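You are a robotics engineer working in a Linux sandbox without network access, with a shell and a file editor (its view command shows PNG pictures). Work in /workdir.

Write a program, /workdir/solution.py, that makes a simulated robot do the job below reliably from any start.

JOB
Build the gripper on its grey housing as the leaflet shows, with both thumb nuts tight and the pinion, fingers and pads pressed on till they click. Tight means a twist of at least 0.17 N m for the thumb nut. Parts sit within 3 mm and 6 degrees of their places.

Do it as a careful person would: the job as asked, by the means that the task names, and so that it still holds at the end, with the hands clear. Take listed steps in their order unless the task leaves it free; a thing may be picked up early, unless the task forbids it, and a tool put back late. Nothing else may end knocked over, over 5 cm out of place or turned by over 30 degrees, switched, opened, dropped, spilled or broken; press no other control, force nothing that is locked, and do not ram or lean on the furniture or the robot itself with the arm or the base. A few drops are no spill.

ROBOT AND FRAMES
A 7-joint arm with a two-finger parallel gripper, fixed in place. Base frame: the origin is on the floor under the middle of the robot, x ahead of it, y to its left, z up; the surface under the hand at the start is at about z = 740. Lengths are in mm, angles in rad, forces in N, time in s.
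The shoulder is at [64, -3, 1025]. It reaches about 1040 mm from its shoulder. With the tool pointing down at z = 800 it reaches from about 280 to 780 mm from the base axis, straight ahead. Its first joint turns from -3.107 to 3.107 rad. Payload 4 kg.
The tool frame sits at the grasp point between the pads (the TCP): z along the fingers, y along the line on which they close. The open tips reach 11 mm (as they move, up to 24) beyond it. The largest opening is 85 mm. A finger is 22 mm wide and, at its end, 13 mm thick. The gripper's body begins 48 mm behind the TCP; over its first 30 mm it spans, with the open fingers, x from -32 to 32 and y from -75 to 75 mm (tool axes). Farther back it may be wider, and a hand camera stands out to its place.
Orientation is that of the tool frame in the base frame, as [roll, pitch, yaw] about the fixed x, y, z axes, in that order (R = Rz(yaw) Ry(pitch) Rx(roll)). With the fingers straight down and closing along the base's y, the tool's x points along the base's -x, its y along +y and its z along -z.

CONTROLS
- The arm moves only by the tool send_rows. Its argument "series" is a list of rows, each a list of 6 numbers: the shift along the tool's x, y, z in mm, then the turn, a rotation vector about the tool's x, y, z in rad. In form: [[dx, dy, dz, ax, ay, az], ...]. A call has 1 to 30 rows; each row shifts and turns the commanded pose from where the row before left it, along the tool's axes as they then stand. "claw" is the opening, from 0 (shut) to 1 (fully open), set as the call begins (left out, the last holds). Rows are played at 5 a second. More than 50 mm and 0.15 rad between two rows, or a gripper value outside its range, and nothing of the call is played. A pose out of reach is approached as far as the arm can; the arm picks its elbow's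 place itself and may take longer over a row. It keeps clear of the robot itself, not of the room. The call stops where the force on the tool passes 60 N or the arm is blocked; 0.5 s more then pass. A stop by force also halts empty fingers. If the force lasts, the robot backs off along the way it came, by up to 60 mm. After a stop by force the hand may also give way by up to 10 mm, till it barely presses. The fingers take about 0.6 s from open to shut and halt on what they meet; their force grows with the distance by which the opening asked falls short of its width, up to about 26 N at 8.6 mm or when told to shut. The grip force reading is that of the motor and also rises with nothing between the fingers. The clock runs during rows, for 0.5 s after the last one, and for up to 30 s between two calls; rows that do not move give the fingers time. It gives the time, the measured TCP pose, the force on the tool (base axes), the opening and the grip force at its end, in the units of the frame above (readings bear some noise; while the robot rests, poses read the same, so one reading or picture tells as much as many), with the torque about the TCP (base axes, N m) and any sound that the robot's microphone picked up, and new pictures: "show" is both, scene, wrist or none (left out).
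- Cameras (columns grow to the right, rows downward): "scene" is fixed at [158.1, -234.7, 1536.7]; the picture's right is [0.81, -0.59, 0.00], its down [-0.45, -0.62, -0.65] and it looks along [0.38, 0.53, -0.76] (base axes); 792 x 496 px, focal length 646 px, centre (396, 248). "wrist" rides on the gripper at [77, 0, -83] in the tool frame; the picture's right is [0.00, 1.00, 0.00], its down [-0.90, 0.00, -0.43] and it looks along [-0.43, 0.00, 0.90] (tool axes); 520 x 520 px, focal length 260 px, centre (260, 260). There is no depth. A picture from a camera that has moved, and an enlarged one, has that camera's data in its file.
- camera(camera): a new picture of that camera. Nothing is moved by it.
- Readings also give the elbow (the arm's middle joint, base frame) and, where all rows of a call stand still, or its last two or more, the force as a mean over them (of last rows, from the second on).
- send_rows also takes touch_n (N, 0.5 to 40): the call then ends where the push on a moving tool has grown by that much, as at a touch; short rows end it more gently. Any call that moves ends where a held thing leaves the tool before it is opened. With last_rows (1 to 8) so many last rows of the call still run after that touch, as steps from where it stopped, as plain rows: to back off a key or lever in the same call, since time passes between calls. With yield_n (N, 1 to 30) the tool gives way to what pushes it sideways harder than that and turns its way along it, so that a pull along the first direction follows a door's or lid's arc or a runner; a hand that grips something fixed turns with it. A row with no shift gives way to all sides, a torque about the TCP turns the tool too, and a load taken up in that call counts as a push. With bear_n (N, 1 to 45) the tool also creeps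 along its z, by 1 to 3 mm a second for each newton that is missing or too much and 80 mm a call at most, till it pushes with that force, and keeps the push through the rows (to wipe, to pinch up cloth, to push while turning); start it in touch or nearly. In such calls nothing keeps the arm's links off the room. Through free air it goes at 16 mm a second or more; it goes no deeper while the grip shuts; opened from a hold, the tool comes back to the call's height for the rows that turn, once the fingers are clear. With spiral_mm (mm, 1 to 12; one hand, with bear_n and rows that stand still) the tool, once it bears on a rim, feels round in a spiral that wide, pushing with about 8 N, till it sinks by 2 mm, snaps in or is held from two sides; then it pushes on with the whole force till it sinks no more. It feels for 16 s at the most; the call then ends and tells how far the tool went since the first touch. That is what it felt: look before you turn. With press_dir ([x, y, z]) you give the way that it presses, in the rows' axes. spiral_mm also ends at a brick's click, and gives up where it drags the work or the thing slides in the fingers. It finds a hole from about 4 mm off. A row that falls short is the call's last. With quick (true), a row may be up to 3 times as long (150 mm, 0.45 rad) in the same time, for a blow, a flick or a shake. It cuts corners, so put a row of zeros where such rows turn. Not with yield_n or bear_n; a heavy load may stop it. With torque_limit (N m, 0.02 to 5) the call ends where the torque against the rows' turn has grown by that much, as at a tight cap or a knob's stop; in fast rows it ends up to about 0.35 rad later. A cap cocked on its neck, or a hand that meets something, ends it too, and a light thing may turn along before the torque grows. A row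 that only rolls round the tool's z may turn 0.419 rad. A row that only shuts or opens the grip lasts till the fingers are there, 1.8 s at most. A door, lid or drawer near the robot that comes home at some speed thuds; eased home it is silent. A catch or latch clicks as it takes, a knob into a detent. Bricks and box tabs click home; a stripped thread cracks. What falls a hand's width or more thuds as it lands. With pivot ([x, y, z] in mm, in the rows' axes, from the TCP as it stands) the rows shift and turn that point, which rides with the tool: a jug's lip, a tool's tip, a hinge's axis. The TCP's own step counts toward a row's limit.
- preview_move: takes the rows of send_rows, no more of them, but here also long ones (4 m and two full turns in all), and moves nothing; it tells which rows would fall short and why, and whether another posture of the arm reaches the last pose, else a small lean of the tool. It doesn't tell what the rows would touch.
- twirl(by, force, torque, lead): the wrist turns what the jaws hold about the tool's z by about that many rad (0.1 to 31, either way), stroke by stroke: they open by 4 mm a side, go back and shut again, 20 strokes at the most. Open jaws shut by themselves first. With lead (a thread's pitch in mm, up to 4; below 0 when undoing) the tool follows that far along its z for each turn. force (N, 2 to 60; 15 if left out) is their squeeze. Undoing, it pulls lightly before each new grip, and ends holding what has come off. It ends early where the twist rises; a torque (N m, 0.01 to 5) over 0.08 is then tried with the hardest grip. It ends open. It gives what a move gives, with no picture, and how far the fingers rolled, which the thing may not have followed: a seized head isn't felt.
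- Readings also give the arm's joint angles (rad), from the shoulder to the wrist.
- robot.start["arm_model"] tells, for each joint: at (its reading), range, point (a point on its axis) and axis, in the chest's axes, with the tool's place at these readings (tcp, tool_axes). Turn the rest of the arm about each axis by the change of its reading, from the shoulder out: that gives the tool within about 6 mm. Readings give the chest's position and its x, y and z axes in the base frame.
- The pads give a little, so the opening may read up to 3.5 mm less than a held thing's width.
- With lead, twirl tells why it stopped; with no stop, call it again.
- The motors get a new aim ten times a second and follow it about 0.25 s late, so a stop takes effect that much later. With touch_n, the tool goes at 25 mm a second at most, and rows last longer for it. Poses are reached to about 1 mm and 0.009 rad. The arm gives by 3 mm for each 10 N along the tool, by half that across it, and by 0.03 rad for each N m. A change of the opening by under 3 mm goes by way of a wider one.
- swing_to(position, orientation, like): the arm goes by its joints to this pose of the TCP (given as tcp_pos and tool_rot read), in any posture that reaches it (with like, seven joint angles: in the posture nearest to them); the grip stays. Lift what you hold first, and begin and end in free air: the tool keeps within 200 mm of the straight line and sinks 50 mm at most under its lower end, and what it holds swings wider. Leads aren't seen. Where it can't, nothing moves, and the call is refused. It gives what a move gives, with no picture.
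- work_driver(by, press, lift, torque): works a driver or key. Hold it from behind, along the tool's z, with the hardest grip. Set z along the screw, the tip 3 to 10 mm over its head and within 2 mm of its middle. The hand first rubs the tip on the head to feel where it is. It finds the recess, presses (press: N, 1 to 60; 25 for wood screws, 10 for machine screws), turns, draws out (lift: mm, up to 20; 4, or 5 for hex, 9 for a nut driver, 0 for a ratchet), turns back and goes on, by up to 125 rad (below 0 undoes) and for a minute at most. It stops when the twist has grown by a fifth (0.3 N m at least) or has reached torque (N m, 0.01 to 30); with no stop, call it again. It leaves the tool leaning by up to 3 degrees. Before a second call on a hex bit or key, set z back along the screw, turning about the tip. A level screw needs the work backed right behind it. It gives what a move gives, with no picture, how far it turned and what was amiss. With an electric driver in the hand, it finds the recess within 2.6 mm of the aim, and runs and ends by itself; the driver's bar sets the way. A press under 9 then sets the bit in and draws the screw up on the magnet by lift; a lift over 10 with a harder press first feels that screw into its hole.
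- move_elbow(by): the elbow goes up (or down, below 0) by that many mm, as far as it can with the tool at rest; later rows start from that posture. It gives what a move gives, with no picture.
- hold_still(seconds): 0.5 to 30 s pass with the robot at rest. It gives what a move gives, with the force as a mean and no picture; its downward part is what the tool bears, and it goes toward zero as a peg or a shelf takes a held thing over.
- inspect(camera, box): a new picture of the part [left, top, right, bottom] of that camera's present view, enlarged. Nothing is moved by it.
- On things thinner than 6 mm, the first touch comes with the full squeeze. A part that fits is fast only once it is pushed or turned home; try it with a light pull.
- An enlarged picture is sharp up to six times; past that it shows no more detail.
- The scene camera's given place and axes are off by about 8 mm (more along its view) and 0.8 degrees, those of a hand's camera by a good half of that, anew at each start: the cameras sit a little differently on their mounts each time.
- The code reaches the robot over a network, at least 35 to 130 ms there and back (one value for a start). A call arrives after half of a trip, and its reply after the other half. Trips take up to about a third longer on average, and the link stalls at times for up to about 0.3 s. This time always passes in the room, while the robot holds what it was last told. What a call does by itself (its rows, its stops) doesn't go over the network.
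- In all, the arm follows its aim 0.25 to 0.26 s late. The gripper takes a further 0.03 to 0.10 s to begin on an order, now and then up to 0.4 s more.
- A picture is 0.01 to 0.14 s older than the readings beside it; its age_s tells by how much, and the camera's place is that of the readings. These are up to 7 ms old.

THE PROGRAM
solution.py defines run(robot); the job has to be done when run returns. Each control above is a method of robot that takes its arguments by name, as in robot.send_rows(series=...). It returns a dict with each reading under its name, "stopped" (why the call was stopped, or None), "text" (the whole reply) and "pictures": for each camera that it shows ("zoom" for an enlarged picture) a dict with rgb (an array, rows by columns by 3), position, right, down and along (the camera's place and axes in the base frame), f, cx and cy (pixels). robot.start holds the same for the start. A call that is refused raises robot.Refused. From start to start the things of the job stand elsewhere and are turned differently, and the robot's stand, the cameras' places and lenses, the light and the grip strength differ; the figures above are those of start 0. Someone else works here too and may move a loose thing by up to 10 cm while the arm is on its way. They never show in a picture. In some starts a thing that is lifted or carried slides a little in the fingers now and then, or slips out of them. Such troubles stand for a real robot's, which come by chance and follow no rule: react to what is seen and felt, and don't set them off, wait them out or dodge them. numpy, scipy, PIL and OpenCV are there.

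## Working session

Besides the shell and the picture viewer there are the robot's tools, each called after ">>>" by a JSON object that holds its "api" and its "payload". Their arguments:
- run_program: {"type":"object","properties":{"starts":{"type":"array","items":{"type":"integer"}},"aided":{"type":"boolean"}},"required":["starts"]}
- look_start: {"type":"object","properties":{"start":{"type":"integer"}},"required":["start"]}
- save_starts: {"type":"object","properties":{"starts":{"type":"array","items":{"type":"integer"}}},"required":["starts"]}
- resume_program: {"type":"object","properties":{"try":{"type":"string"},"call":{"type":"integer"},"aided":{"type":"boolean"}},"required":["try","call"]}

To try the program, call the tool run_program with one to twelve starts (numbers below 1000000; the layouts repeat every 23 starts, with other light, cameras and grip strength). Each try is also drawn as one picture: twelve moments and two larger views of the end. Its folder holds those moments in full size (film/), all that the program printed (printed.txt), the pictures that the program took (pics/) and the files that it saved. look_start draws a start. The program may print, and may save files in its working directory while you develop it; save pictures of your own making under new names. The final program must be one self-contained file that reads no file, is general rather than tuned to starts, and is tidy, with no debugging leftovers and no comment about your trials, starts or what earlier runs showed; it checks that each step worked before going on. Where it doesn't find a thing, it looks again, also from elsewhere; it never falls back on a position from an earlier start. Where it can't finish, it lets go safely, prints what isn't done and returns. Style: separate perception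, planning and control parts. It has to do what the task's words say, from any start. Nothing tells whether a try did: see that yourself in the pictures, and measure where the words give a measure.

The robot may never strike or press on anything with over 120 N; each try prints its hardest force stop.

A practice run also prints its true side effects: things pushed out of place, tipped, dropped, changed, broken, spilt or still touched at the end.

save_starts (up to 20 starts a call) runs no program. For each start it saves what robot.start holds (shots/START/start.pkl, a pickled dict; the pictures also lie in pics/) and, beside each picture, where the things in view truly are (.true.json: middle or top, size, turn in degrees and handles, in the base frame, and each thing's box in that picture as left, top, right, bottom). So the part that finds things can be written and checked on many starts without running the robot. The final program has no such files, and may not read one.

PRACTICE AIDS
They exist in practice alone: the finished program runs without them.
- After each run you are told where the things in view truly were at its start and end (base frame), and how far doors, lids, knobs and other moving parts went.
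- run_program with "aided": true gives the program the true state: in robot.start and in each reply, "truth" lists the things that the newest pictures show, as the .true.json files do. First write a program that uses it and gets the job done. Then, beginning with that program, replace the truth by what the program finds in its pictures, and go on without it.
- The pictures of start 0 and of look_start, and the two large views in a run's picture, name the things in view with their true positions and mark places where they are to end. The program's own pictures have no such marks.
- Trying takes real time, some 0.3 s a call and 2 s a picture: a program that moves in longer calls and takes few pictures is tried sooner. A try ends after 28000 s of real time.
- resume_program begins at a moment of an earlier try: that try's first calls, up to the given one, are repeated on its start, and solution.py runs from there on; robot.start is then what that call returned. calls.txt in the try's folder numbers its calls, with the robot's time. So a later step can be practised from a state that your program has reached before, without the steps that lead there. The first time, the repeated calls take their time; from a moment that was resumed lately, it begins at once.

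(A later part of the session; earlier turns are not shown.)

```bash
cd /workdir; cat src/38_plan.py
```

```text
# ----------------------------------------------------------------------------
# Planning
# ----------------------------------------------------------------------------

class Trouble(Exception):
    """A step went wrong in a way that a fresh look and another try may mend."""


# A part and its pose in the tool frame.
Load = namedtuple("Load", "part G")
# A way to hold a part: the tool's pose, and the part's once the fingers have closed on it. In a
# rough hold the part may turn to any narrower width.
Hold = namedtuple("Hold", "cost tool width closed rough", defaults=[False])
# How to take a part: its pose in the tool frame before and after the fingers close, its width
# there, the opening to come with, how far the hand starts back from it, and the level shift that
# frees the part before it is lifted.
Grasp = namedtuple("Grasp", "before G width opening approach escape cost rough")
# A grasp, and the pose to which it brings the part.
Move = namedtuple("Move", "grasp end")
# A view to wish for: the hand's yaw and its lean (about the outward and the sideways axis), both
# as seen from the base, and the distance and direction (tool axes) from the camera to the thing.
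Outlook = namedtuple("Outlook", "yaw distance ray lean", defaults=[(-0.2, 0, 1), (0, 0)])

RELEASE_SLACK = 8.0
TWIRL_START = 1.3
LOOSE_BERTH = 3.0
AWKWARD = 6.5
TILTS = np.radians([0, 7, -7, 14, -14, 24, -24, 34, -34, 45, -45, 56, -56])
# By how much a part may lean as it is let go.
LEANS = (0.0, 0.25, 0.5, 0.75)
ANY_TILT = np.inf
# How the closing fingers may slide (mm) or turn (rad) a part that can't be held where it lies.
STRAIGHT = [(0, 0)]
NUDGES = [(k * slide, k * skew) for slide, skew in ((6, 0), (12, 0), (0, 0.25), (0, 0.5))
          for k in (1, -1)]


class Kinematics:
    """The arm's posture with the elbow straight up, from the link lengths of its model."""

    def __init__(self, start):
        model = start["arm_model"]
        points = np.array(model["point"]) + start["chest position"]
        tcp = np.array(model["tcp"]) + start["chest position"]
        self.shoulder = np.r_[points[0, :2], points[1, 2]]
        self.upper, self.fore, self.hand = (np.linalg.norm(a - b) for a, b in (
            (points[3], points[1]), (points[5], points[3]), (tcp, points[5])))
        self.limits = np.array(model["range"])[:, 1]

    def outward(self, point):
        return unit((point - self.shoulder) * LEVEL)

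    def wrist(self, T):
        return T[:3, 3] - self.hand * T[:3, 2]

    def posture(self, T):
        w = self.wrist(T) - self.shoulder
        bend = np.clip((w @ w - self.upper ** 2 - self.fore ** 2) / (2 * self.upper * self.fore),
                       -1, 1)
        q1, q4 = np.arctan2(w[1], w[0]), np.arccos(bend)
        q2 = np.arctan2(np.hypot(w[0], w[1]), w[2]) \
            - np.arctan2(self.fore * np.sin(q4), self.upper + self.fore * bend)
        m = (turn(Z * q1) @ turn(Y * (q2 + q4))).T @ T[:3, :3] * (-1, -1, 1)
        return np.array([q1, q2, 0, q4, -np.arctan2(m[1, 2], m[0, 2]),
                         np.arccos(np.clip(m[2, 2], -1, 1)), -np.arctan2(m[2, 1], -m[2, 0])])

    def reaches(self, T):
        """Whether the posture keeps well off the joints' limits and the wrist's singularity."""
        q = self.posture(T)
        return 0.35 < q[3] < self.limits[3] - 0.08 and abs(q[4]) < 1.6 \
            and 0.2 < q[5] < self.limits[5] - 0.08 and abs(q[6]) < self.limits[6] - 0.2

    def elbow(self, q):
        return self.shoulder + self.upper * (turn(Z * q[0]) @ turn(Y * q[1]))[:, 2]

    def tool(self, q):
        fore = turn(Z * q[0]) @ turn(Y * (q[1] + q[3]))
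        R = fore @ turn(-Z * q[4]) @ turn(Y * q[5]) @ turn(Z * (np.pi - q[6]))
        return pose(self.elbow(q) + self.fore * fore[:, 2] + self.hand * R[:, 2], R)

    def forearm(self, T):
        """Points round the wrist and the forearm."""
        axis = np.linspace(self.wrist(T), self.elbow(self.posture(T)), 5)
        ball = 62 * unit(np.array(list(itertools.product((-1, 0, 1), repeat=3)), float))
        return (axis[:, None] + ball).reshape(-1, 3)

    def drawn_in(self, T):
        """The pose, moved towards or away from the base as far as the arm's length demands."""
        w = self.wrist(T) - self.shoulder
        limits = [self.upper ** 2 + self.fore ** 2 + 2 * self.upper * self.fore * np.cos(q4)
                  - w[2] ** 2 for q4 in (self.limits[3] - 0.07, 0.34)]
        radius = np.hypot(w[0], w[1])
        change = np.clip(radius, *np.sqrt(np.maximum(limits, 0))) - radius
        return shifted(T, change * unit(w * LEVEL))

    def between(self, a, b):
        """Tool poses on the way of the joints from pose a to pose b."""
        qa, qb = self.posture(a), self.posture(b)
        count = int(max(np.linalg.norm((b - a)[:3, 3]) / 20, np.abs(qb - qa).max() / 0.1)) + 2
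        return [self.tool(q) for q in np.linspace(qa, qb, count)]


class Planner:
    """Chooses views, grasps, places and routes that keep clear of all that is known."""

    def __init__(self, kinematics, scene):
        self.kinematics, self.scene = kinematics, scene

    # Clearance

    def lowest(self, tool, opening, load=None):
        """How far the hand, with its load, is above the bench."""
        z = apply(tool, hand_model(round(opening))[0].corners)[:, 2].min()
        if load:
            z = min(z, apply(tool @ load.G, load.part.shape.corners)[:, 2].min())
        return z - self.scene.bench

    def gap(self, points, but, limit):
        """The least distance from the points to the ground's hills and the known things."""
        scene = self.scene
        hills = scene.terrain.height(points)
        least = np.min((points[:, 2] - scene.bench - hills)[hills > 0] / 2, initial=limit)
        least = HOUSING.gap(scene.H, points, least)
        for part in scene.known(but):
            berth = 0 if part.placed else LOOSE_BERTH
            least = part.shape.gap(part.T, points, least + berth) - berth
        return least

    def room(self, tool, opening, load=None, but=None, limit=25.0):
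        """The least gap between the arm's end, with its load, and everything but the bench."""
        hand, points = hand_model(round(opening))
        points = [apply(tool, points), self.kinematics.forearm(tool)]
        if load:
            points.append(apply(tool @ load.G, load.part.points))
            but = load.part
        least = self.gap(np.vstack(points), but, limit)
        others = [apply(part.T, part.points) for part in self.scene.known(but)]
        return hand.gap(tool, np.vstack(others), least) if others else least

    def sight(self, part, T, eye):
        """The share of a part at T that no other thing hides from an eye."""
        screens = self.scene.screens(self.scene.known(part))
        return in_sight(eye, apply(T, part.points[::len(part.points) // 40 + 1]), screens).mean()

    def is_clear(self, tool, opening, load=None):
        """Whether a pose is one to travel through: clear even of things that moved or fell."""
        berth = 55 if any(part.tumbled and not part.sure for part in self.scene.parts) else 18
        return self.lowest(tool, opening, load) > (55 if load else 105) \
            and self.room(tool, opening, load, limit=berth) >= berth

    # Routes and views

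    def above(self, T, opening, load=None, least=0.0):
        """The poses that climb from T to a clear one, no lower than `least`."""
        climb = [T]
        while climb[-1][2, 3] < least or not self.is_clear(climb[-1], opening, load):
            if len(climb) > 40:
                raise Trouble("there is no clear way")
            climb.append(self.kinematics.drawn_in(shifted(climb[-1], 12 * Z)))
        return climb

    def crossing(self, a, b, opening, load):
        """Poses from one clear pose to another, which rise over whatever lies between."""
        way = self.kinematics.between(a, b)
        places = np.linspace(a[:3, 3], b[:3, 3], len(way))
        way = [self.kinematics.drawn_in(pose(p, T[:3, :3])) for p, T in zip(places, way)]
        heights = np.array([self.above(T, opening, load)[-1][2, 3] for T in way])
        steps = np.abs(np.subtract.outer(*[np.arange(len(way))] * 2))
        heights = (heights - 20 * np.maximum(steps - 1, 0)).max(1)
        return [self.above(T, opening, load, z - 1)[-1] for T, z in zip(way, heights)] + [b]

    def may_swing(self, a, b, opening):
        return all(self.lowest(T, opening) > 95 and self.room(T, opening) > 15
                   for T in self.kinematics.between(a, b))

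    def upright(self, point, yaw):
        """The tool pointing down at a point; at a yaw of pi the camera is on the far side."""
        outward = self.kinematics.outward(point)
        return turn(Z * (np.arctan2(outward[1], outward[0]) + yaw)) @ DOWN

    def raised(self, T):
        """The pose lifted out of the reach of anything on the bench."""
        return self.kinematics.drawn_in(shifted(T, Z * max(0.0, BENCH_Z + 345 - T[2, 3])))

    def overhead(self, point):
        return self.raised(pose(point * LEVEL, self.upright(point, np.pi)))

    def outlook(self, point, wish, mount, opening):
        """A clear tool pose from which the camera sees a point much as wished, or None."""
        outward, heading = self.kinematics.outward(point), self.upright(point, wish.yaw)
        leans, factors = (0, 0.12, -0.12, 0.25, -0.25, 0.4, 0.55, 0.7), (1, 1.15, 1.3, 1.5, 1.8)
        for lean, factor in sorted(itertools.product(leans, factors), key=lambda t: abs(t[0]) + t[1]):
            R = turn(wish.lean[0] * outward + (wish.lean[1] - lean) * np.cross(Z, outward)) @ heading
            sight = factor * wish.distance * unit(np.array(wish.ray, float))
            T = pose(point - R @ (mount[:3, 3] + sight), R)
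            if self.kinematics.reaches(T) and self.is_clear(T, opening):
                return T
        return None

    def best_outlook(self, part, mount, opening):
        """The tool pose from which a loose part shows best, or None."""
        wishes = [Outlook(np.pi + yaw, 220 + part.shape.radius, (-0.3, 0, 1))
                  for yaw in (0, 1.1, -1.1, 2.2, -2.2)]
        best = 0.0, None
        for wish in wishes:
            T = self.outlook(part.place, wish, mount, opening)
            share = 0.0 if T is None else self.sight(part, part.T, apply(T, EYE))
            if share > 0.9:
                return T
            best = max(best, (share, T), key=lambda t: t[0])
        return best[1]

    # Grasps

    def seat(self, part):
        """Where the part has to go, given where the part under it really is."""
        shift = np.zeros(3)
        if part.base and part.base.placed:
            shift = (apply(self.scene.error(part.base), part.mate) - part.mate) * part.follows
        return self.scene.H @ shifted(part.seat, shift)

    def holds(self, part, T, tilts, nudges):
        """The reachable ways to hold a part that is at T, cheapest first."""
        found = []
        for grip, (slide, skew) in itertools.product(part.grips, nudges):
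            centre, axis = apply(T, grip.centre), T[:3, :3] @ grip.axis
            closed = shifted(turned(T, Z * skew, centre), slide * unit(axis * LEVEL))
            if abs(axis[2]) > 0.73 or not self.may_nudge(part, T, closed, grip.width, slide, skew):
                continue
            for sign in (1, -1):
                y = sign * closed[:3, :3] @ grip.axis
                z = -closed[:3, 2] if tilt_of(T) < 0.3 else unit(y * y[2] - Z)
                plumb = pose(apply(closed, grip.centre), np.array([np.cross(y, z), y, z]).T)
                for tilt in tilts:
                    low = plumb @ pose(R=turn(Y * tilt)) \
                        @ pose(Z * (grip.depth - tip_reach(grip.width)))
                    tool = self.off_bench(part, closed, low, grip.width)
                    if tool is not None and self.kinematics.reaches(tool):
                        cost = grip.cost + 2 * abs(tilt) + 5 * abs(y[2]) + 0.1 * abs(slide) \
                            + 3 * abs(skew) + 0.2 * distance(low, tool) + self.strain(tool)
                        found.append(Hold(cost, tool, grip.width, closed))
        return sorted(found, key=lambda hold: hold.cost)

    def pinches(self, part):
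        """Rough holds from straight above, on whatever opposite faces or edges stand out."""
        centres = apply(part.T, np.unique([grip.centre for grip in part.grips], axis=0))
        for centre, yaw, depth in itertools.product(centres, np.arange(24) * np.pi / 12, (-2, 3, 8)):
            tips = pose(centre - depth * Z, turn(Z * yaw) @ DOWN)
            points = apply(inverse(tips) @ part.T, part.points)
            points = points[(np.abs(points[:, 0]) < PAD_WIDTH / 2) & (points[:, 2] < 0)]
            low, high = points[:, 1].min(initial=0), points[:, 1].max(initial=0)
            ends = [points[(np.abs(points[:, 1] - y) < 0.8) & (points[:, 2] < -2.5), ::2]
                    for y in (low, high)]
            if not (4 < high - low < 65 and all(map(len, ends))):
                continue
            slant = np.linalg.norm(ends[0][:, None] - ends[1], axis=2).min() / (high - low)
            tool = tips @ pose((0, (low + high) / 2, -tip_reach(high - low)))
            if slant < 0.5 and self.kinematics.reaches(tool) \
                    and self.room(tool, (high - low) / 2, but=part, limit=1) >= 1:
                cost = 6 + 8 * slant + np.linalg.norm(centre - part.place) / 15 + self.strain(tool)
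                yield Hold(cost, tool, high - low, part.T, True)

    def ever_rougher_holds(self, part):
        yield self.holds(part, part.T, TILTS, STRAIGHT)
        yield self.holds(part, part.T, TILTS, NUDGES)
        if part.tumbled:
            yield self.pinches(part)

    def off_bench(self, part, T, tool, width):
        """The tool, slid up along its pads till it clears the bench; None if it loses the part."""
        lack = 1.6 - self.lowest(tool, width)
        if lack <= 0:
            return tool
        up = Z - tool[2, 1] * tool[:3, 1]
        tool = shifted(tool, up * lack / up[2])
        return tool if lack < 12 and self.bite(part, inverse(tool) @ T, width) > 2.5 else None

    @staticmethod
    def bite(part, G, width):
        """How far inside their edges both pads touch a part that is held at G."""
        x, y, z = apply(G, part.points).T
        inside = np.minimum(PAD_WIDTH / 2 - np.abs(x), tip_reach(width) - z)
        sides = [side * (np.abs(side - width / 2) < 1) * (inside > -0.7) for side in (y, -y)]
        return min(inside[side > max(side.max() - 0.15, 0)].max(initial=0) for side in sides)

    def may_nudge(self, part, T, closed, width, slide, skew):
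        """Whether the closing fingers catch the part low enough, and move it only into the free."""
        if not (slide or skew):
            return True
        before, after = apply(T, part.points), apply(closed, part.points)
        return not (skew and part.turns > 2 and tilt_of(T) < 0.3) and width + 2 * abs(slide) < 70 \
            and tip_reach(width) - tip_reach(width + 2 * abs(slide)) < 3 \
            and np.linalg.norm(after - before, axis=1).max() < 13 \
            and self.gap(after, part, 1) >= self.gap(before, part, 1) - 0.5

    def strain(self, tool, best=0.0):
        """A cost for a wrist that is rolled far from the best angle."""
        roll = abs(self.kinematics.posture(tool)[6] - best)
        return 0.06 * roll ** 2 + 2 * max(0.0, roll - 2.4)

    def grasp(self, part, T, hold):
        """The Grasp for a hold, if the hand can come to it and lift the part; else None."""
        cost, tool, width, closed, rough = hold
        before, G = inverse(tool) @ T, inverse(tool) @ closed
        if self.room(tool, width + 5, but=part, limit=2) < 2 or self.own_gap(part, G, width) < -1.5:
            return None
        top = apply(T, part.shape.corners)[:, 2].max() - self.scene.bench
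        approach = np.clip((top + 8 - self.lowest(tool, width)) / -tool[2, 2], 22, 60)
        way = [tool @ pose(-Z * back) for back in np.linspace(0, approach, 4)]
        if not self.kinematics.reaches(way[-1]):
            return None
        span = width + 2 * abs((before - G)[1, 3]) + 22 * abs(np.sin(yaw_of(closed @ inverse(T))))
        margin, opening = max((self.margin(part, before, way, span + slack), span + slack)
                              for slack in (14, 9, 6))
        escape = self.escape(part, hold) if margin >= 2 else None
        if escape is None:
            return None
        hidden = self.sight(part, T, apply(way[-1], EYE)) < 0.35
        failures = sum(is_near(before, other, 6, 0.2) for other in part.mishaps)
        return Grasp(before, G, width, opening, approach, escape,
                     cost + (8 - margin) / 2 + 1.5 * hidden + 2.5 * failures, rough)

    def margin(self, part, before, way, opening):
        """By how much, up to 8 mm, the open hand may stray on its way to a part."""
        if opening > FULL_OPENING or self.lowest(way[0], opening) < 0.8:
            return 0.0
        return min(1.5 * self.own_gap(part, before, opening) + 0.5,
                   *(self.room(T, opening, but=part, limit=8) for T in way))

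    def escape(self, part, hold):
        """The shortest level shift after which a held part can be lifted freely, or None."""
        if self.scene.is_on_mate(part):
            return np.zeros(3)
        points = apply(hold.closed, part.points)
        least = min(self.gap(points, part, 1), 1) - 0.7
        shifts = [length * turn(Z * angle) @ X for length in (6, 14, 25, 40, 60)
                  for angle in np.arange(0, 2 * np.pi, np.pi / 6)]
        for need, shift in itertools.product((3, least), [np.zeros(3)] + shifts):
            slide = [shift * share + 2 * Z for share in (0.15, 0.5, 1)]
            rise = [shift + height * Z for height in (14, 25, 50)]
            if all(self.gap(points + d, part, 3) >= need for d in rise) \
                    and all(self.gap(points + d, part, 1) >= least for d in slide) \
                    and self.kinematics.reaches(shifted(hold.tool, rise[1])) \
                    and all(self.room(shifted(hold.tool, d), hold.width, but=part, limit=2) >= 2
                            for d in slide[1:] + rise):
                return shift
        return None

    @staticmethod
    def own_gap(part, G, opening):
        hand, points = hand_model(round(opening))
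        return min(part.shape.gap(G, points, 5), hand.gap(inverse(G), part.points, 5))

    def can_leave(self, part, tool, width, margin):
        """Whether the hand can come down to a pose, open there and draw back."""
        poses = [tool, tool @ pose(-25 * Z), shifted(tool, 35 * Z)]
        opening = width + RELEASE_SLACK
        return all(map(self.kinematics.reaches, poses)) and self.lowest(tool, opening) > 1.0 \
            and all(self.room(T, opening, but=part, limit=margin) >= margin for T in poses)

    def fitting(self, part, T):
        """The best Move by which an upright part goes straight to its seat, or None."""
        if tilt_of(T) > 0.3:
            return None
        least, best, seats = AWKWARD, None, part.alike(self.seat(part))
        if T is part.T and self.scene.is_on_mate(part):
            least, seats = np.inf, [max(seats, key=lambda seat: np.trace(inverse(seat) @ T))]
        roll, weight = (TWIRL_START, 10) if part.fastening == "screw" else (0.0, 1)
        for hold in self.holds(part, T, [0.0], STRAIGHT):
            grasp = hold.cost < least and self.grasp(part, T, hold)
            if not grasp:
                continue
            ends = [(weight * self.strain(seat @ inverse(grasp.G), roll), seat) for seat in seats]
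            for strain, seat in sorted(ends, key=lambda t: t[0])[:4]:
                if grasp.cost + strain < least \
                        and self.can_leave(part, seat @ inverse(grasp.G), hold.width, 1.5):
                    least, best = grasp.cost + strain, Move(grasp, seat)
        return best

    def twirling(self, nut):
        """The tool pose round a nut that is started on its stud."""
        stud, grip = self.seat(nut)[:3, 3], nut.grips[0]
        height = nut.T[2, 3] + grip.centre[2] - grip.depth + tip_reach(grip.width)
        return pose(stud * LEVEL + height * Z, self.upright(stud, np.pi + TWIRL_START))

    # Moving a part to where, and turning it to how, it can be taken

    def free_spots(self, part, avoid=()):
        """A few roomy places on the bench, in easy reach and well away from the parts `avoid`."""
        scene, shoulder = self.scene, self.kinematics.shoulder * LEVEL + Z * self.scene.bench
        ahead = self.kinematics.outward(scene.H[:3, 3])
        patch = ring(0, 0, 0, 30, 10)[:, :3]
        spots = []
        for radius, angle in itertools.product(range(340, 660, 25), np.arange(-0.9, 0.91, 0.05)):
            spot = shoulder + radius * turn(Z * angle) @ ahead
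            if scene.terrain.is_bare(spot + patch).mean() > 0.85 \
                    and not scene.terrain.height(spot + 3 * patch).any() \
                    and all(np.linalg.norm(spot - other.place) > 190 for other in avoid):
                room = self.gap(spot + 10 * Z[None], part, 70 + part.shape.radius)
                away = np.linalg.norm(spot - part.place)
                spots.append((room - 0.12 * away - 0.15 * abs(radius - 490), spot))
        chosen = []
        for _, spot in sorted(spots, key=lambda t: -t[0]):
            if len(chosen) < 5 and all(np.linalg.norm(spot - other) > 70 for other in chosen):
                chosen.append(spot)
        return chosen

    def stands_free(self, part, T):
        points = apply(T, part.points)
        return self.gap(points, part, 15) >= 15 and self.scene.terrain.is_bare(points).mean() > 0.8

    def rests(self, part, grip, tilt):
        """(cost, down) pairs, the ways to let a part go, given the tool's pose in its frame.

        It stands on a side that tilts it no more than `tilt`, or leans so little that it sinks on
        to such a side. Where any tilt will do, it may at the worst be left to tip over.
        """
        (x, y, z), sides = grip[:3, :3].T, part.sides
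        tilts = np.arccos(-sides[:, 2])
        for i in np.flatnonzero((tilts <= tilt) & (sides @ z > -0.3) & (np.abs(sides @ y) < 0.3)):
            to_tool, low = turning(sides[i], z), part.shape.poise(sides[i])
            for lean in LEANS:
                tip = lean * unit(to_tool)
                down = turn(tip) @ sides[i]
                fall = part.shape.poise(down) - low
                if lean > np.linalg.norm(to_tool) or fall > 11:
                    break
                if down @ z > 0.5 and (not lean or part.shape.settles(sides[i], tip)):
                    yield 6 * tilts[i] + lean + 0.15 * fall + 5 * abs(sides[i] @ y), down
        for tip in (0.4 * x, -0.4 * x, 0.75 * y, -0.75 * y) if tilt == ANY_TILT else ():
            down = turn(tip) @ z
            yield 25 + 0.15 * part.shape.poise(down), down

    def landings(self, part, hold, tilt):
        """(cost, hold, rest) triples, with the hold so slid that it clears the bench at the rest."""
        grip = inverse(hold.closed) @ hold.tool
        for cost, down in self.rests(part, grip, tilt):
            rest = shifted(part.shape.set_down(down), Z * self.scene.bench)
            tool = self.off_bench(part, rest, rest @ grip, hold.width)
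            if tool is not None:
                slid = hold._replace(cost=hold.cost + 0.2 * distance(tool, rest @ grip),
                                     tool=hold.closed @ inverse(rest) @ tool)
                bite = 5 if hold.rough else self.bite(part, inverse(tool) @ rest, hold.width)
                if self.lowest(slid.tool, hold.width) > 1:
                    yield cost + slid.cost + 2 * max(0.0, 5 - bite), slid, rest

    def places(self, part, rest, G, width, spots):
        """The poses, like `rest` but at one of the spots, to which the hand can bring a part."""
        for spot in spots:
            ends = [flat_pose(*spot[:2], 0, yaw) @ rest for yaw in np.arange(16) * np.pi / 8]
            for end in sorted(ends, key=lambda end: self.strain(end @ inverse(G))):
                if self.can_leave(part, end @ inverse(G), width, 8) and self.stands_free(part, end):
                    yield end

    def shifts(self, part, T, holds, tilt, spots):
        """(cost, grasp, some ends) for moves that leave a part at a tilt or less, best first."""
        landings = sorted((landing for hold in holds
                           for landing in self.landings(part, hold, tilt)), key=lambda t: t[0])
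        grasps = ((cost - hold.cost, self.grasp(part, T, hold), rest)
                  for cost, hold, rest in landings)
        for cost, grasp, rest in itertools.islice(filter(lambda t: t[1], grasps), 30):
            ends = list(itertools.islice(self.places(part, rest, grasp.G, grasp.width, spots), 10))
            if ends:
                yield cost + grasp.cost, grasp, ends

    def leads_on(self, part, end, spots):
        """Whether a part that is let go at a pose can next be fitted, or turned more upright."""
        T = part.settled(end)
        if tilt_of(T) < 0.3:
            return bool(self.fitting(part, T))
        holds = self.holds(part, T, TILTS, STRAIGHT)
        return any(self.shifts(part, T, holds, tilt_of(T) - 0.7, spots[:2]))

    def shifting(self, part, avoid=()):
        """The best Move that takes a part to a free place and more upright; or None."""
        spots, options = self.free_spots(part, avoid), []
        tilt = ANY_TILT if part.tumbled else 0.1
        for holds in self.ever_rougher_holds(part):
            options += itertools.islice(self.shifts(part, part.T, holds, tilt, spots), 8)
            if any(grasp.cost < AWKWARD - 2 + 3 * part.tumbled for _, grasp, _ in options):
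                break
        moves = [Move(grasp, end) for _, grasp, ends in sorted(options, key=lambda t: t[0])
                 for end in ends]
        useful = (move for move in moves[:30] if self.leads_on(part, move.end, spots))
        return next(itertools.chain(useful, moves), None)

    def blocker(self, part, move, waiting):
        """The loose neighbour to take away first, if that makes the part much easier to take."""
        near = [other for other in self.scene.known(part, *waiting)
                if not other.placed and np.linalg.norm(other.place - part.place) < 260]
        if not near or move and move.grasp.cost < AWKWARD:
            return None
        with self.scene.supposing(absent=near):
            better = self.fitting(part, part.T) or self.shifting(part)
        if not better or move and better.grasp.cost > move.grasp.cost - 1.5:
            return None
        tool = part.T @ inverse(better.grasp.before)
        hand, _ = hand_model(round(better.grasp.opening))
        return min(near, key=lambda other: hand.gap(tool, apply(other.T, other.points), 300))

    def hemmed_in(self):
        """The parts so near the housing that they couldn't be fitted from there in their turn."""
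        scene, found = self.scene, []
        for i, part in enumerate(scene.parts):
            if part.sure and HOUSING.gap(scene.H, apply(part.T, part.points), 40) < 40:
                with scene.supposing(fitted=scene.parts[:i]):
                    found += [] if self.fitting(part, part.T) else [part]
        return found

    def resting_place(self, load, width):
        """Somewhere to put down a part as it is held, or None."""
        (part, G), spots = load, self.free_spots(load.part)
        rests = [shifted(part.shape.set_down(down), Z * self.scene.bench) for _, down
                 in sorted(self.rests(part, inverse(G), ANY_TILT), key=lambda t: t[0])]
        return next((end for rest in rests for end in self.places(part, rest, G, width, spots)), None)
```

```bash
cd /workdir; cat src/40_arm.py
```

```text
# ----------------------------------------------------------------------------
# Control: the arm
# ----------------------------------------------------------------------------

STILL = [0.0] * 6
GIVE = np.array([0.2, 0.2, 0.55])


class Dropped(Trouble):
    """The held part has left the fingers."""


class Refusal(Trouble):
    """The robot would not make a move, and nothing has moved."""


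class Arm:
    """Moves and readings. `T` is the measured tool pose and `aim` the commanded one."""

    def __init__(self, robot):
        self.robot, self.kinematics = robot, Kinematics(robot.start)
        self.sounds = []
        self._read(robot.start)
        self.aim = self.T
        picture = robot.start["pictures"]["wrist"]
        self.mount = inverse(self.T) @ stated_camera(picture)
        self.lens = View(picture, self.T @ self.mount)

    def _read(self, reply):
        self.T = pose(reply["tcp_pos"], Rotation.from_euler("xyz", reply["tool_rot"]).as_matrix())
        self.opening, self.joints = reply["opening"], np.array(reply["joint angles"])
        self.force = np.array(reply.get("mean force", reply["force"]))
        self.text = reply["text"]
        self.sounds += re.findall(r"\w+", " ".join(re.findall(r"heard: (.*)", self.text)))

    def _call(self, control, end, **arguments):
        """Make a call that leaves the commanded pose at `end` if it is known; why it stopped."""
        try:
            reply = getattr(self.robot, control)(**arguments)
        except self.robot.Refused as refusal:
            raise Refusal(f"{control} was refused: {refusal}") from None
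        self._read(reply)
        stopped = reply["stopped"]
        if end is None or stopped:
            end = self.T @ pose(-GIVE * (self.T[:3, :3].T @ self.force))
        self.aim = end
        if stopped and "left the tool" in stopped:
            raise Dropped("the part slipped out of the fingers")
        return stopped

    def send(self, rows, end=None, **options):
        return self._call("send_rows", end, series=np.round(rows, 5).tolist(), **options)

    def follow(self, poses, speed=200.0, rate=0.7, rest=0, **options):
        """Go straight through the poses, in mm/s and rad/s at most, then rest some rows."""
        way = [self.aim]
        for goal in poses:
            start = way[-1]
            shift, spin = (goal - start)[:3, 3], turn_vector(inverse(start) @ goal)
            count = int(5 * max(np.linalg.norm(shift) / speed, np.linalg.norm(spin) / rate)) + 1
            way += [shifted(start, shift * share) @ pose(R=turn(spin * share))
                    for share in np.arange(1, count + 1) / count]
        way += [way[-1]] * rest
        for first in range(0, len(way) - 1, 30):
            leg = way[first:first + 31]
            steps = [inverse(a) @ b for a, b in zip(leg, leg[1:])]
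            stopped = self.send([np.r_[T[:3, 3], turn_vector(T)] for T in steps],
                                None if "bear_n" in options else leg[-1], **options)
            if stopped:
                return stopped
        return None

    def glide(self, poses, speed=200.0, **options):
        """Follow poses through what should be free air."""
        stopped = self.follow(poses, speed, **options)
        miss = distance(self.T, self.aim)
        if stopped or miss > 5:
            self.aim = self.T
        if stopped or miss > 15:
            raise Trouble(f"a move did not get through ({stopped or 'it fell short'})")

    def swing(self, T):
        """Go to a pose by the joints, which lands more exactly than rows do."""
        like = self.kinematics.posture(T)
        angles = Rotation.from_matrix(T[:3, :3]).as_euler("xyz")
        try:
            stopped = self._call("swing_to", T, position=T[:3, 3].tolist(),
                                 orientation=angles.tolist(), like=like.tolist())
        except Refusal:
            if not is_near(self.T, T, 20, 0.3):
                raise
            stopped = self.follow([T], 30, rest=1)
        if stopped:
            raise Trouble(f"a move did not get through ({stopped})")

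    def grip(self, opening):
        self.send([STILL], self.aim, claw=float(np.clip(opening / FULL_OPENING, 0, 1)))

    def twirl(self, by, torque):
        """Screw down what is between the fingers; how far they rolled, and why they stopped."""
        stopped = self._call("twirl", None, by=float(by), torque=torque, lead=THREAD_PITCH)
        rolled = re.search(r"fingers rolled: (\S+)", self.text)
        return abs(float(rolled[1])) if rolled else by, stopped

    def picture(self, points=None):
        """A picture of the hand camera: all of its view, or enlarged round the points."""
        camera = self.T @ self.mount
        if points is None:
            picture = self.robot.camera(camera="wrist")["pictures"]["wrist"]
        else:
            pixels = self.lens.project(points, camera)
            low, high, size = pixels.min(0), pixels.max(0), self.lens.size.min()
            side = int(np.clip((high - low).max(), size / 6, size))
            corner = np.clip(np.rint((low + high - side) / 2), 0, self.lens.size - side)
            window = [int(v) for v in (*corner, *(corner + side))]
            picture = self.robot.inspect(camera="wrist", box=window)["pictures"]["zoom"]
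        return View(picture, camera, [(hand_model(round(self.opening))[0], self.T)])
```

```bash
cd /workdir; cat src/50_job.py
```

```text
# ----------------------------------------------------------------------------
# Control: the job
# ----------------------------------------------------------------------------

CALIBRATION_VIEWS = [
    Outlook(3.14, 250, (0, -0.55, 1)), Outlook(1.9, 220, lean=(0.4, 0)),
    Outlook(1.5, 250, (0, 0.55, 1)), Outlook(0.6, 220, Z, (0, -0.4)),
    Outlook(3.14, 250, (0, 0.55, 1)), Outlook(4.4, 220, lean=(-0.4, 0)),
    Outlook(4.8, 250, (0, -0.55, 1))]
OPPOSITE_VIEWS = [Outlook(np.pi + k * 1.57, 190, (-0.42, 0, 1)) for k in (1, -1)]
ROUND_VIEWS = [(0, (-0.05, 0, 1))] + [(yaw, (-0.42, 0, 1)) for yaw in (0, 1.9, -1.9)]
SURVEY_PLACES = [(0, 0), (270, 0), (-270, 0), (-200, 130), (200, 130), (200, -130), (-200, -130),
                 (-450, 0), (450, 0)]
TRIES_PER_PART, PLACES_TO_SEARCH = 16, 14
TIGHTENING_TORQUE = 0.26


class GiveUp(Exception):
    """The job can't be finished."""


class Assembler:
    """Fits the parts one by one, looking afresh after every step and every mishap."""

    def __init__(self, robot):
        self.robot, self.arm = robot, Arm(robot)
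        self.scene = Scene(self.arm.picture)
        self.planner = Planner(self.arm.kinematics, self.scene)
        self.load = self.just_seen = None

    def build(self):
        self.find_housing()
        self.survey()
        for part in self.planner.hemmed_in():
            self.attempt(self.shift, part)
        for part in self.scene.parts:
            for _ in range(TRIES_PER_PART):
                if not part.placed:
                    self.attempt(self.fetch, part)
                if part.placed:
                    self.attempt(self.finish, part)
                if part.done:
                    break
            else:
                raise GiveUp(f"the {part.name} could not be fitted")

    def attempt(self, step, *arguments):
        """Do a step; after a mishap, get the hand empty and clear for the next one."""
        for _ in range(4):
            try:
                return step(*arguments)
            except Trouble as trouble:
                print(f"Trouble: {trouble}.")
                if isinstance(trouble, Dropped):
                    self.lose_load()
                step, arguments = self.clear_hand, ()
        raise GiveUp("the hand could not be got clear")

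    def fetch(self, part):
        """Put a part on its mate, or else bring it to where or how it can be taken for that."""
        if part.base and part.base is not self.just_seen:
            self.true_up(part.base)
        self.locate(part)
        on_mate = self.scene.is_on_mate(part)
        if on_mate and not part.fastening and self.scene.is_seated(part):
            part.placed = True
            return
        move = self.planner.fitting(part, part.T)
        if not move:
            self.shift(part, located=True)
        elif on_mate and is_near(part.T, move.end, part.entry + 3, 0.1):
            self.take(part, move.grasp)
            self.put_on(part, move.end, lined_up=True)
        else:
            self.pick(part, move.grasp)
            self.put_on(part, move.end)

    def shift(self, part, waiting=(), located=False):
        """Move a loose part to a free place, or else a neighbour that is in the way of that."""
        if not located:
            self.locate(part)
        move = self.planner.shifting(part, waiting)
        blocker = self.planner.blocker(part, move, waiting)
        if blocker:
            self.shift(blocker, (*waiting, part))
        elif move:
            self.pick(part, move.grasp)
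            self.set_down(move.end)
        else:
            part.sure = False
            part.doubts.append(part.T)
            raise Trouble(f"there is no way to take the {part.name}")

    def finish(self, part):
        if part.fastening == "screw":
            self.tighten(part)
        part.placed = part.done = self.true_up(part) and self.scene.is_seated(part)
        part.tumbled = not part.done
        if not part.done:
            raise Trouble(f"the {part.name} does not sit right")

    # Moving about

    def travel(self, goal):
        """Go up, across and down to a pose near the bench or the assembly."""
        arm, planner, opening = self.arm, self.planner, self.arm.opening
        climb = planner.above(arm.aim, opening, self.load)
        descent = planner.above(goal, opening, self.load)[::-1]
        way = climb[3::3] + climb[-1:]
        if self.load or not planner.may_swing(climb[-1], descent[0], opening):
            way += planner.crossing(climb[-1], descent[0], opening, self.load)
        if len(way) > 1 or len(climb) > 1:
            arm.glide(way, 160 if self.load else 240)
        arm.swing(descent[0])
        if len(descent) > 1:
            arm.glide(descent[3::3] + [goal], touch_n=8)

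    def look_from(self, point, wish):
        goal = self.planner.outlook(point, wish, self.arm.mount, self.arm.opening)
        if goal is not None:
            self.travel(goal)
        return goal is not None

    def clear_hand(self):
        """Put down whatever is held, and rise clear."""
        if self.load:
            self.arm.glide([shifted(self.arm.aim, 20 * Z)])
            place = self.planner.resting_place(self.load, self.arm.opening)
            if place is None:
                raise Trouble("there is nowhere to put the part down")
            part = self.load.part
            self.set_down(place)
            part.sure, part.tumbled = False, True
        self.arm.glide(self.planner.above(self.arm.aim, self.arm.opening)[::-3][::-1])

    def withdraw(self):
        """End with the hand empty and well above the bench."""
        arm = self.arm
        with contextlib.suppress(GiveUp):
            if self.scene.H is not None:
                self.attempt(self.clear_hand)
        with contextlib.suppress(Trouble):
            if self.load:
                arm.follow([shifted(arm.aim, Z * (self.scene.bench - arm.aim[2, 3]))], touch_n=3)
                self.release()
        with contextlib.suppress(Trouble):
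            arm.glide([self.planner.raised(arm.aim)], 100)

    # Looking

    def find_housing(self):
        """Find the housing, and calibrate the hand camera on it."""
        arm, scene = self.arm, self.scene
        picture = self.robot.start["pictures"]["scene"]
        guess = spot_housing(View(picture, stated_camera(picture)))
        places = [550 * turn(Z * angle) @ X for angle in (0, 0.6, -0.6, 1.2, -1.2)]
        arm.grip(20)
        for place in places if guess is None else [guess[:3, 3]] + places:
            arm.swing(self.planner.overhead(place))
            if not scene.look_for_housing():
                continue
            shots = []
            for wish in CALIBRATION_VIEWS:
                if self.look_from(apply(scene.H, CHANNEL_Z * Z), wish):
                    shots.append((arm.picture(apply(scene.H, 1.1 * HOUSING.corners)), arm.T))
            mount = scene.settle_housing(shots, arm.mount)
            if mount is not None:
                arm.mount = mount
                return
            arm.glide([self.planner.overhead(arm.T[:3, 3])])
        raise GiveUp("the housing was not found")

    def survey(self):
        """Look over the bench till every part is found."""
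        for i, place in enumerate(SURVEY_PLACES):
            if i >= 3 and all(part.sure for part in self.scene.parts):
                return
            self.attempt(self.look_over, apply(self.scene.H, (*place, 0)), Outlook(np.pi, 400))

    def look_over(self, point, wish):
        """A wide view of a point, after noting what it shows; None if there is none to be had."""
        return self.scene.look_round() if self.look_from(point, wish) else None

    def look_closely(self, part):
        """Look at a loose part from its best side; whether it is there."""
        goal = self.planner.best_outlook(part, self.arm.mount, self.arm.opening)
        if goal is not None:
            self.travel(goal)
            self.scene.look_round()
        return part.sure and (goal is None or self.scene.confirm(part) is not False)

    def locate(self, part):
        """Look for a loose part where it was last, then round there, then all over the bench."""
        scene, tried = self.scene, []
        if part.sure and self.look_closely(part):
            return
        last = apply(scene.H, DECK_Z * Z) if part.T is None else part.place
        for point in [last] + [apply(scene.H, (*place, 0)) for place in SURVEY_PLACES]:
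            sightings = []
            for yaw in (0, 1.5, -1.5):
                view = self.look_over(point, Outlook(np.pi + yaw, 340, (-0.25, 0, 1)))
                if part.sure and self.look_closely(part):
                    return
                sightings.append(scene.suspects(part, view) if view else [])
            votes = [(1, last), *crossings(sightings, part.leeway)]
            places = ranked((count - np.linalg.norm(place - point) / 120, place)
                            for count, place in votes if np.linalg.norm(place - point) < 220)
            for place in places + scene.hideouts(part, last):
                if len(tried) < PLACES_TO_SEARCH and not any(
                        np.linalg.norm(place - other) < 0.6 * part.leeway for other in tried):
                    tried.append(place)
                    if self.look_all_round(part, place):
                        return
        raise GiveUp(f"the {part.name} was not found")

    def look_all_round(self, part, place):
        """Whether the part lies near a place, in any way."""
        wishes = [Outlook(np.pi + yaw, 200 + part.shape.radius, ray) for yaw, ray in ROUND_VIEWS]
        views = [self.scene.view_round(part, place)
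                 for wish in wishes if self.look_from(place, wish)]
        return len(views) > 1 and self.scene.identify(part, place, views)

    def examine(self, part):
        """Measure a part on the assembly from two sides; whether it was seen there."""
        top = apply(part.T, part.shape.middle * LEVEL + (part.shape.high[2] - 8) * Z)
        wishes = OPPOSITE_VIEWS[::1 if self.arm.joints[6] > 0 else -1]
        views = [self.scene.close_view(part, part.T, 6)
                 for wish in wishes if self.look_from(top, wish)]
        self.just_seen = part
        return self.scene.on_seat(part, views)

    def check_load(self):
        """See how the held part sits in the fingers now."""
        part, G = self.load
        if self.arm.opening < 2:
            raise Dropped(f"the {part.name} is no longer in the fingers")
        seen = self.scene.in_hand(part, G, self.arm.T)
        if seen is not None:
            self.load = Load(part, seen)

    def lose_load(self):
        """Take a dropped part to be on its mate if it was over that, else straight below."""
        if self.load:
            (part, G), self.load = self.load, None
            part.T, part.sure, part.tumbled = self.arm.T @ G, False, True
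            seat = max(part.alike(self.planner.seat(part)),
                       key=lambda T: np.trace(inverse(T) @ part.T))
            over_seat = np.hypot(*(part.T - seat)[:2, 3]) < 4
            part.T = seat if over_seat else self.scene.fallen(part, part.T)

    # Taking and putting down

    def take(self, part, grasp):
        arm, planned = self.arm, part.T
        back = pose(-grasp.approach * Z)
        arm.grip(grasp.opening)
        self.travel(part.T @ inverse(grasp.before) @ back)
        if self.scene.confirm(part) is False or not is_near(part.T, planned, 5, 0.35):
            part.mishaps.append(grasp.before)
            raise Trouble(f"the {part.name} is not where it was seen")
        tool = part.T @ inverse(grasp.before)
        arm.swing(tool @ back)
        fault = None
        if arm.follow([tool], 25, rest=1, touch_n=5) and (inverse(tool) @ arm.T)[2, 3] < -2.5:
            fault = "met something on the way to"
        else:
            G = shifted(grasp.G, (inverse(arm.T) @ part.T - grasp.before)[:3, 3] * (X + Z))
            arm.grip(0)
            least = 2 if grasp.rough else grasp.width - 4
            if not least < arm.opening < max(grasp.width + 2, grasp.opening - 12):
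                fault = "did not close as planned on"
                arm.grip(grasp.opening)
        if fault:
            part.mishaps.append(grasp.before)
            arm.glide([tool @ back])
            raise Trouble(f"the fingers {fault} the {part.name}")
        self.load, part.doubts, part.mishaps = Load(part, G), [], []

    def pick(self, part, grasp):
        self.take(part, grasp)
        freed = shifted(self.arm.aim, grasp.escape + 2 * Z)
        if grasp.escape.any():
            self.arm.glide([shifted(self.arm.aim, 2 * Z), freed], 40)
        self.arm.glide([shifted(freed, 23 * Z)], 80)

    def set_down(self, T):
        part = self.load.part
        self.travel(shifted(T, (50 if part.tumbled else 15) * Z) @ inverse(self.load.G))
        self.check_load()
        self.arm.follow([shifted(T, -4 * Z) @ inverse(self.load.G)], 12, touch_n=3)
        self.release()
        part.T = part.settled(T)
        part.tumbled = tilt_of(part.T) > 0.05

    def release(self):
        """Ease the push, open the fingers and draw back."""
        arm, (part, G) = self.arm, self.load
        for _ in range(3):
            if arm.force[2] > 3.5:
                arm.follow([shifted(arm.aim, Z * GIVE[2] * (arm.force[2] - 2))], 20, rest=1)
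        part.T, self.load = arm.T @ G, None
        arm.grip(arm.opening + RELEASE_SLACK)
        arm.glide([arm.aim @ pose(-25 * Z)], 80)

    # Fitting

    def height_over(self, seat):
        return (self.arm.T @ self.load.G - seat)[2, 3]

    def put_on(self, part, seat, lined_up=False):
        """Bring the held part home, trying again a little to each side if it doesn't go."""
        self.just_seen = None
        for offset in ((0, 0), (0, 0), (0, 1), (0, -1), (1.2, 0), (-1.2, 0)):
            if not lined_up:
                self.line_up(part, seat @ pose((*offset, 0)))
            if self.insert(part, seat):
                part.placed = True
                self.release()
                return
            rise, lined_up = part.entry + 6 - self.height_over(seat), False
            self.arm.glide([shifted(self.arm.T, max(rise, 3) * Z)], 30)
        raise Trouble(f"the {part.name} did not go on")

    def line_up(self, part, seat):
        self.travel(shifted(seat, (part.entry + 10) * Z) @ inverse(self.load.G))
        self.check_load()
        tool = seat @ inverse(self.load.G)
        if not self.planner.can_leave(part, tool, self.arm.opening, 0.5):
            raise Trouble(f"the {part.name} has slid too far in the fingers")
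        self.arm.swing(shifted(tool, (part.entry + 3) * Z))

    def insert(self, part, seat):
        """Lower the held part on to its mate; whether it went home, or a nut took the thread."""
        arm = self.arm
        bottom = shifted(arm.aim, -Z * (self.height_over(seat) + 3))
        arm.sounds.clear()
        arm.follow([bottom], 12, touch_n=3)
        if part.fastening == "screw":
            return self.start_thread(seat)
        if self.height_over(seat) > 2 and "snap" not in arm.sounds:
            arm.follow([bottom], 10, touch_n=4)
        if self.height_over(seat) > 3 and part.shape.radius < 50:
            arm.send([STILL] * 5, bear_n=10, spiral_mm=3)
        if part.fastening is None:
            return self.height_over(seat) < 2
        for force in (8, 14, 22):
            if "snap" not in arm.sounds and self.height_over(seat) < 4:
                arm.send([STILL] * 8, bear_n=force)
        return "snap" in arm.sounds

    def start_thread(self, seat):
        """Turn the held nut under a light push; whether it then holds against a light pull."""
        arm = self.arm
        arm.follow([turned(arm.aim, -Z * 3.0, seat[:3, 3])], bear_n=4)
        arm.follow([shifted(arm.T, 4.5 * Z)], 10, rest=3)
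        holds = arm.force[2] < -2
        if holds:
            arm.follow([shifted(arm.aim, -4 * Z)], 10, rest=1)
        return holds

    def tighten(self, nut):
        """Run a started nut down its thread till the twist has twice risen well past the mark."""
        arm, seat, tool = self.arm, self.planner.seat(nut), self.planner.twirling(nut)
        arm.grip(nut.grips[0].width + 12)
        self.travel(shifted(tool, 15 * Z))
        arm.swing(shifted(tool, 15 * Z))
        arm.glide([tool], touch_n=6)
        left, rises = 2 * np.pi * max(0.0, (nut.T - seat)[2, 3]) / THREAD_PITCH, 0
        for _ in range(10):
            by = 1.5 if rises else np.clip(left + 6, 6, 31)
            rolled, stopped = arm.twirl(by, TIGHTENING_TORQUE)
            left, rises = left - rolled, rises + ("twist" in (stopped or ""))
            if rises == 2:
                break
        nut.T = seat
        arm.glide([shifted(arm.aim, 25 * Z)])
        if rises < 2:
            nut.placed, nut.tumbled = self.examine(nut), True
            raise Trouble(f"the {nut.name} did not get tight")

    def true_up(self, part):
        """Measure a placed part, and bring it back if the gears have run off; whether it's seen."""
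        for _ in range(3):
            if not self.examine(part):
                return False
            motion = self.scene.run_off(part)
            plan = motion is not None and self.planner.fitting(part, part.T)
            if not plan:
                break
            self.take(part, plan.grasp)
            self.arm.follow([inverse(motion) @ self.arm.aim], 5, rate=0.1, rest=2, touch_n=12)
            self.release()
        return True


def run(robot):
    assembler = Assembler(robot)
    try:
        assembler.build()
    except (GiveUp, Trouble) as reason:
        print(f"Stopped: {reason}.")
    finally:
        assembler.withdraw()
        missing = [part.name for part in assembler.scene.parts if not part.done]
        print("Not done: " + ", ".join(missing) if missing else "The gripper is built.")
```

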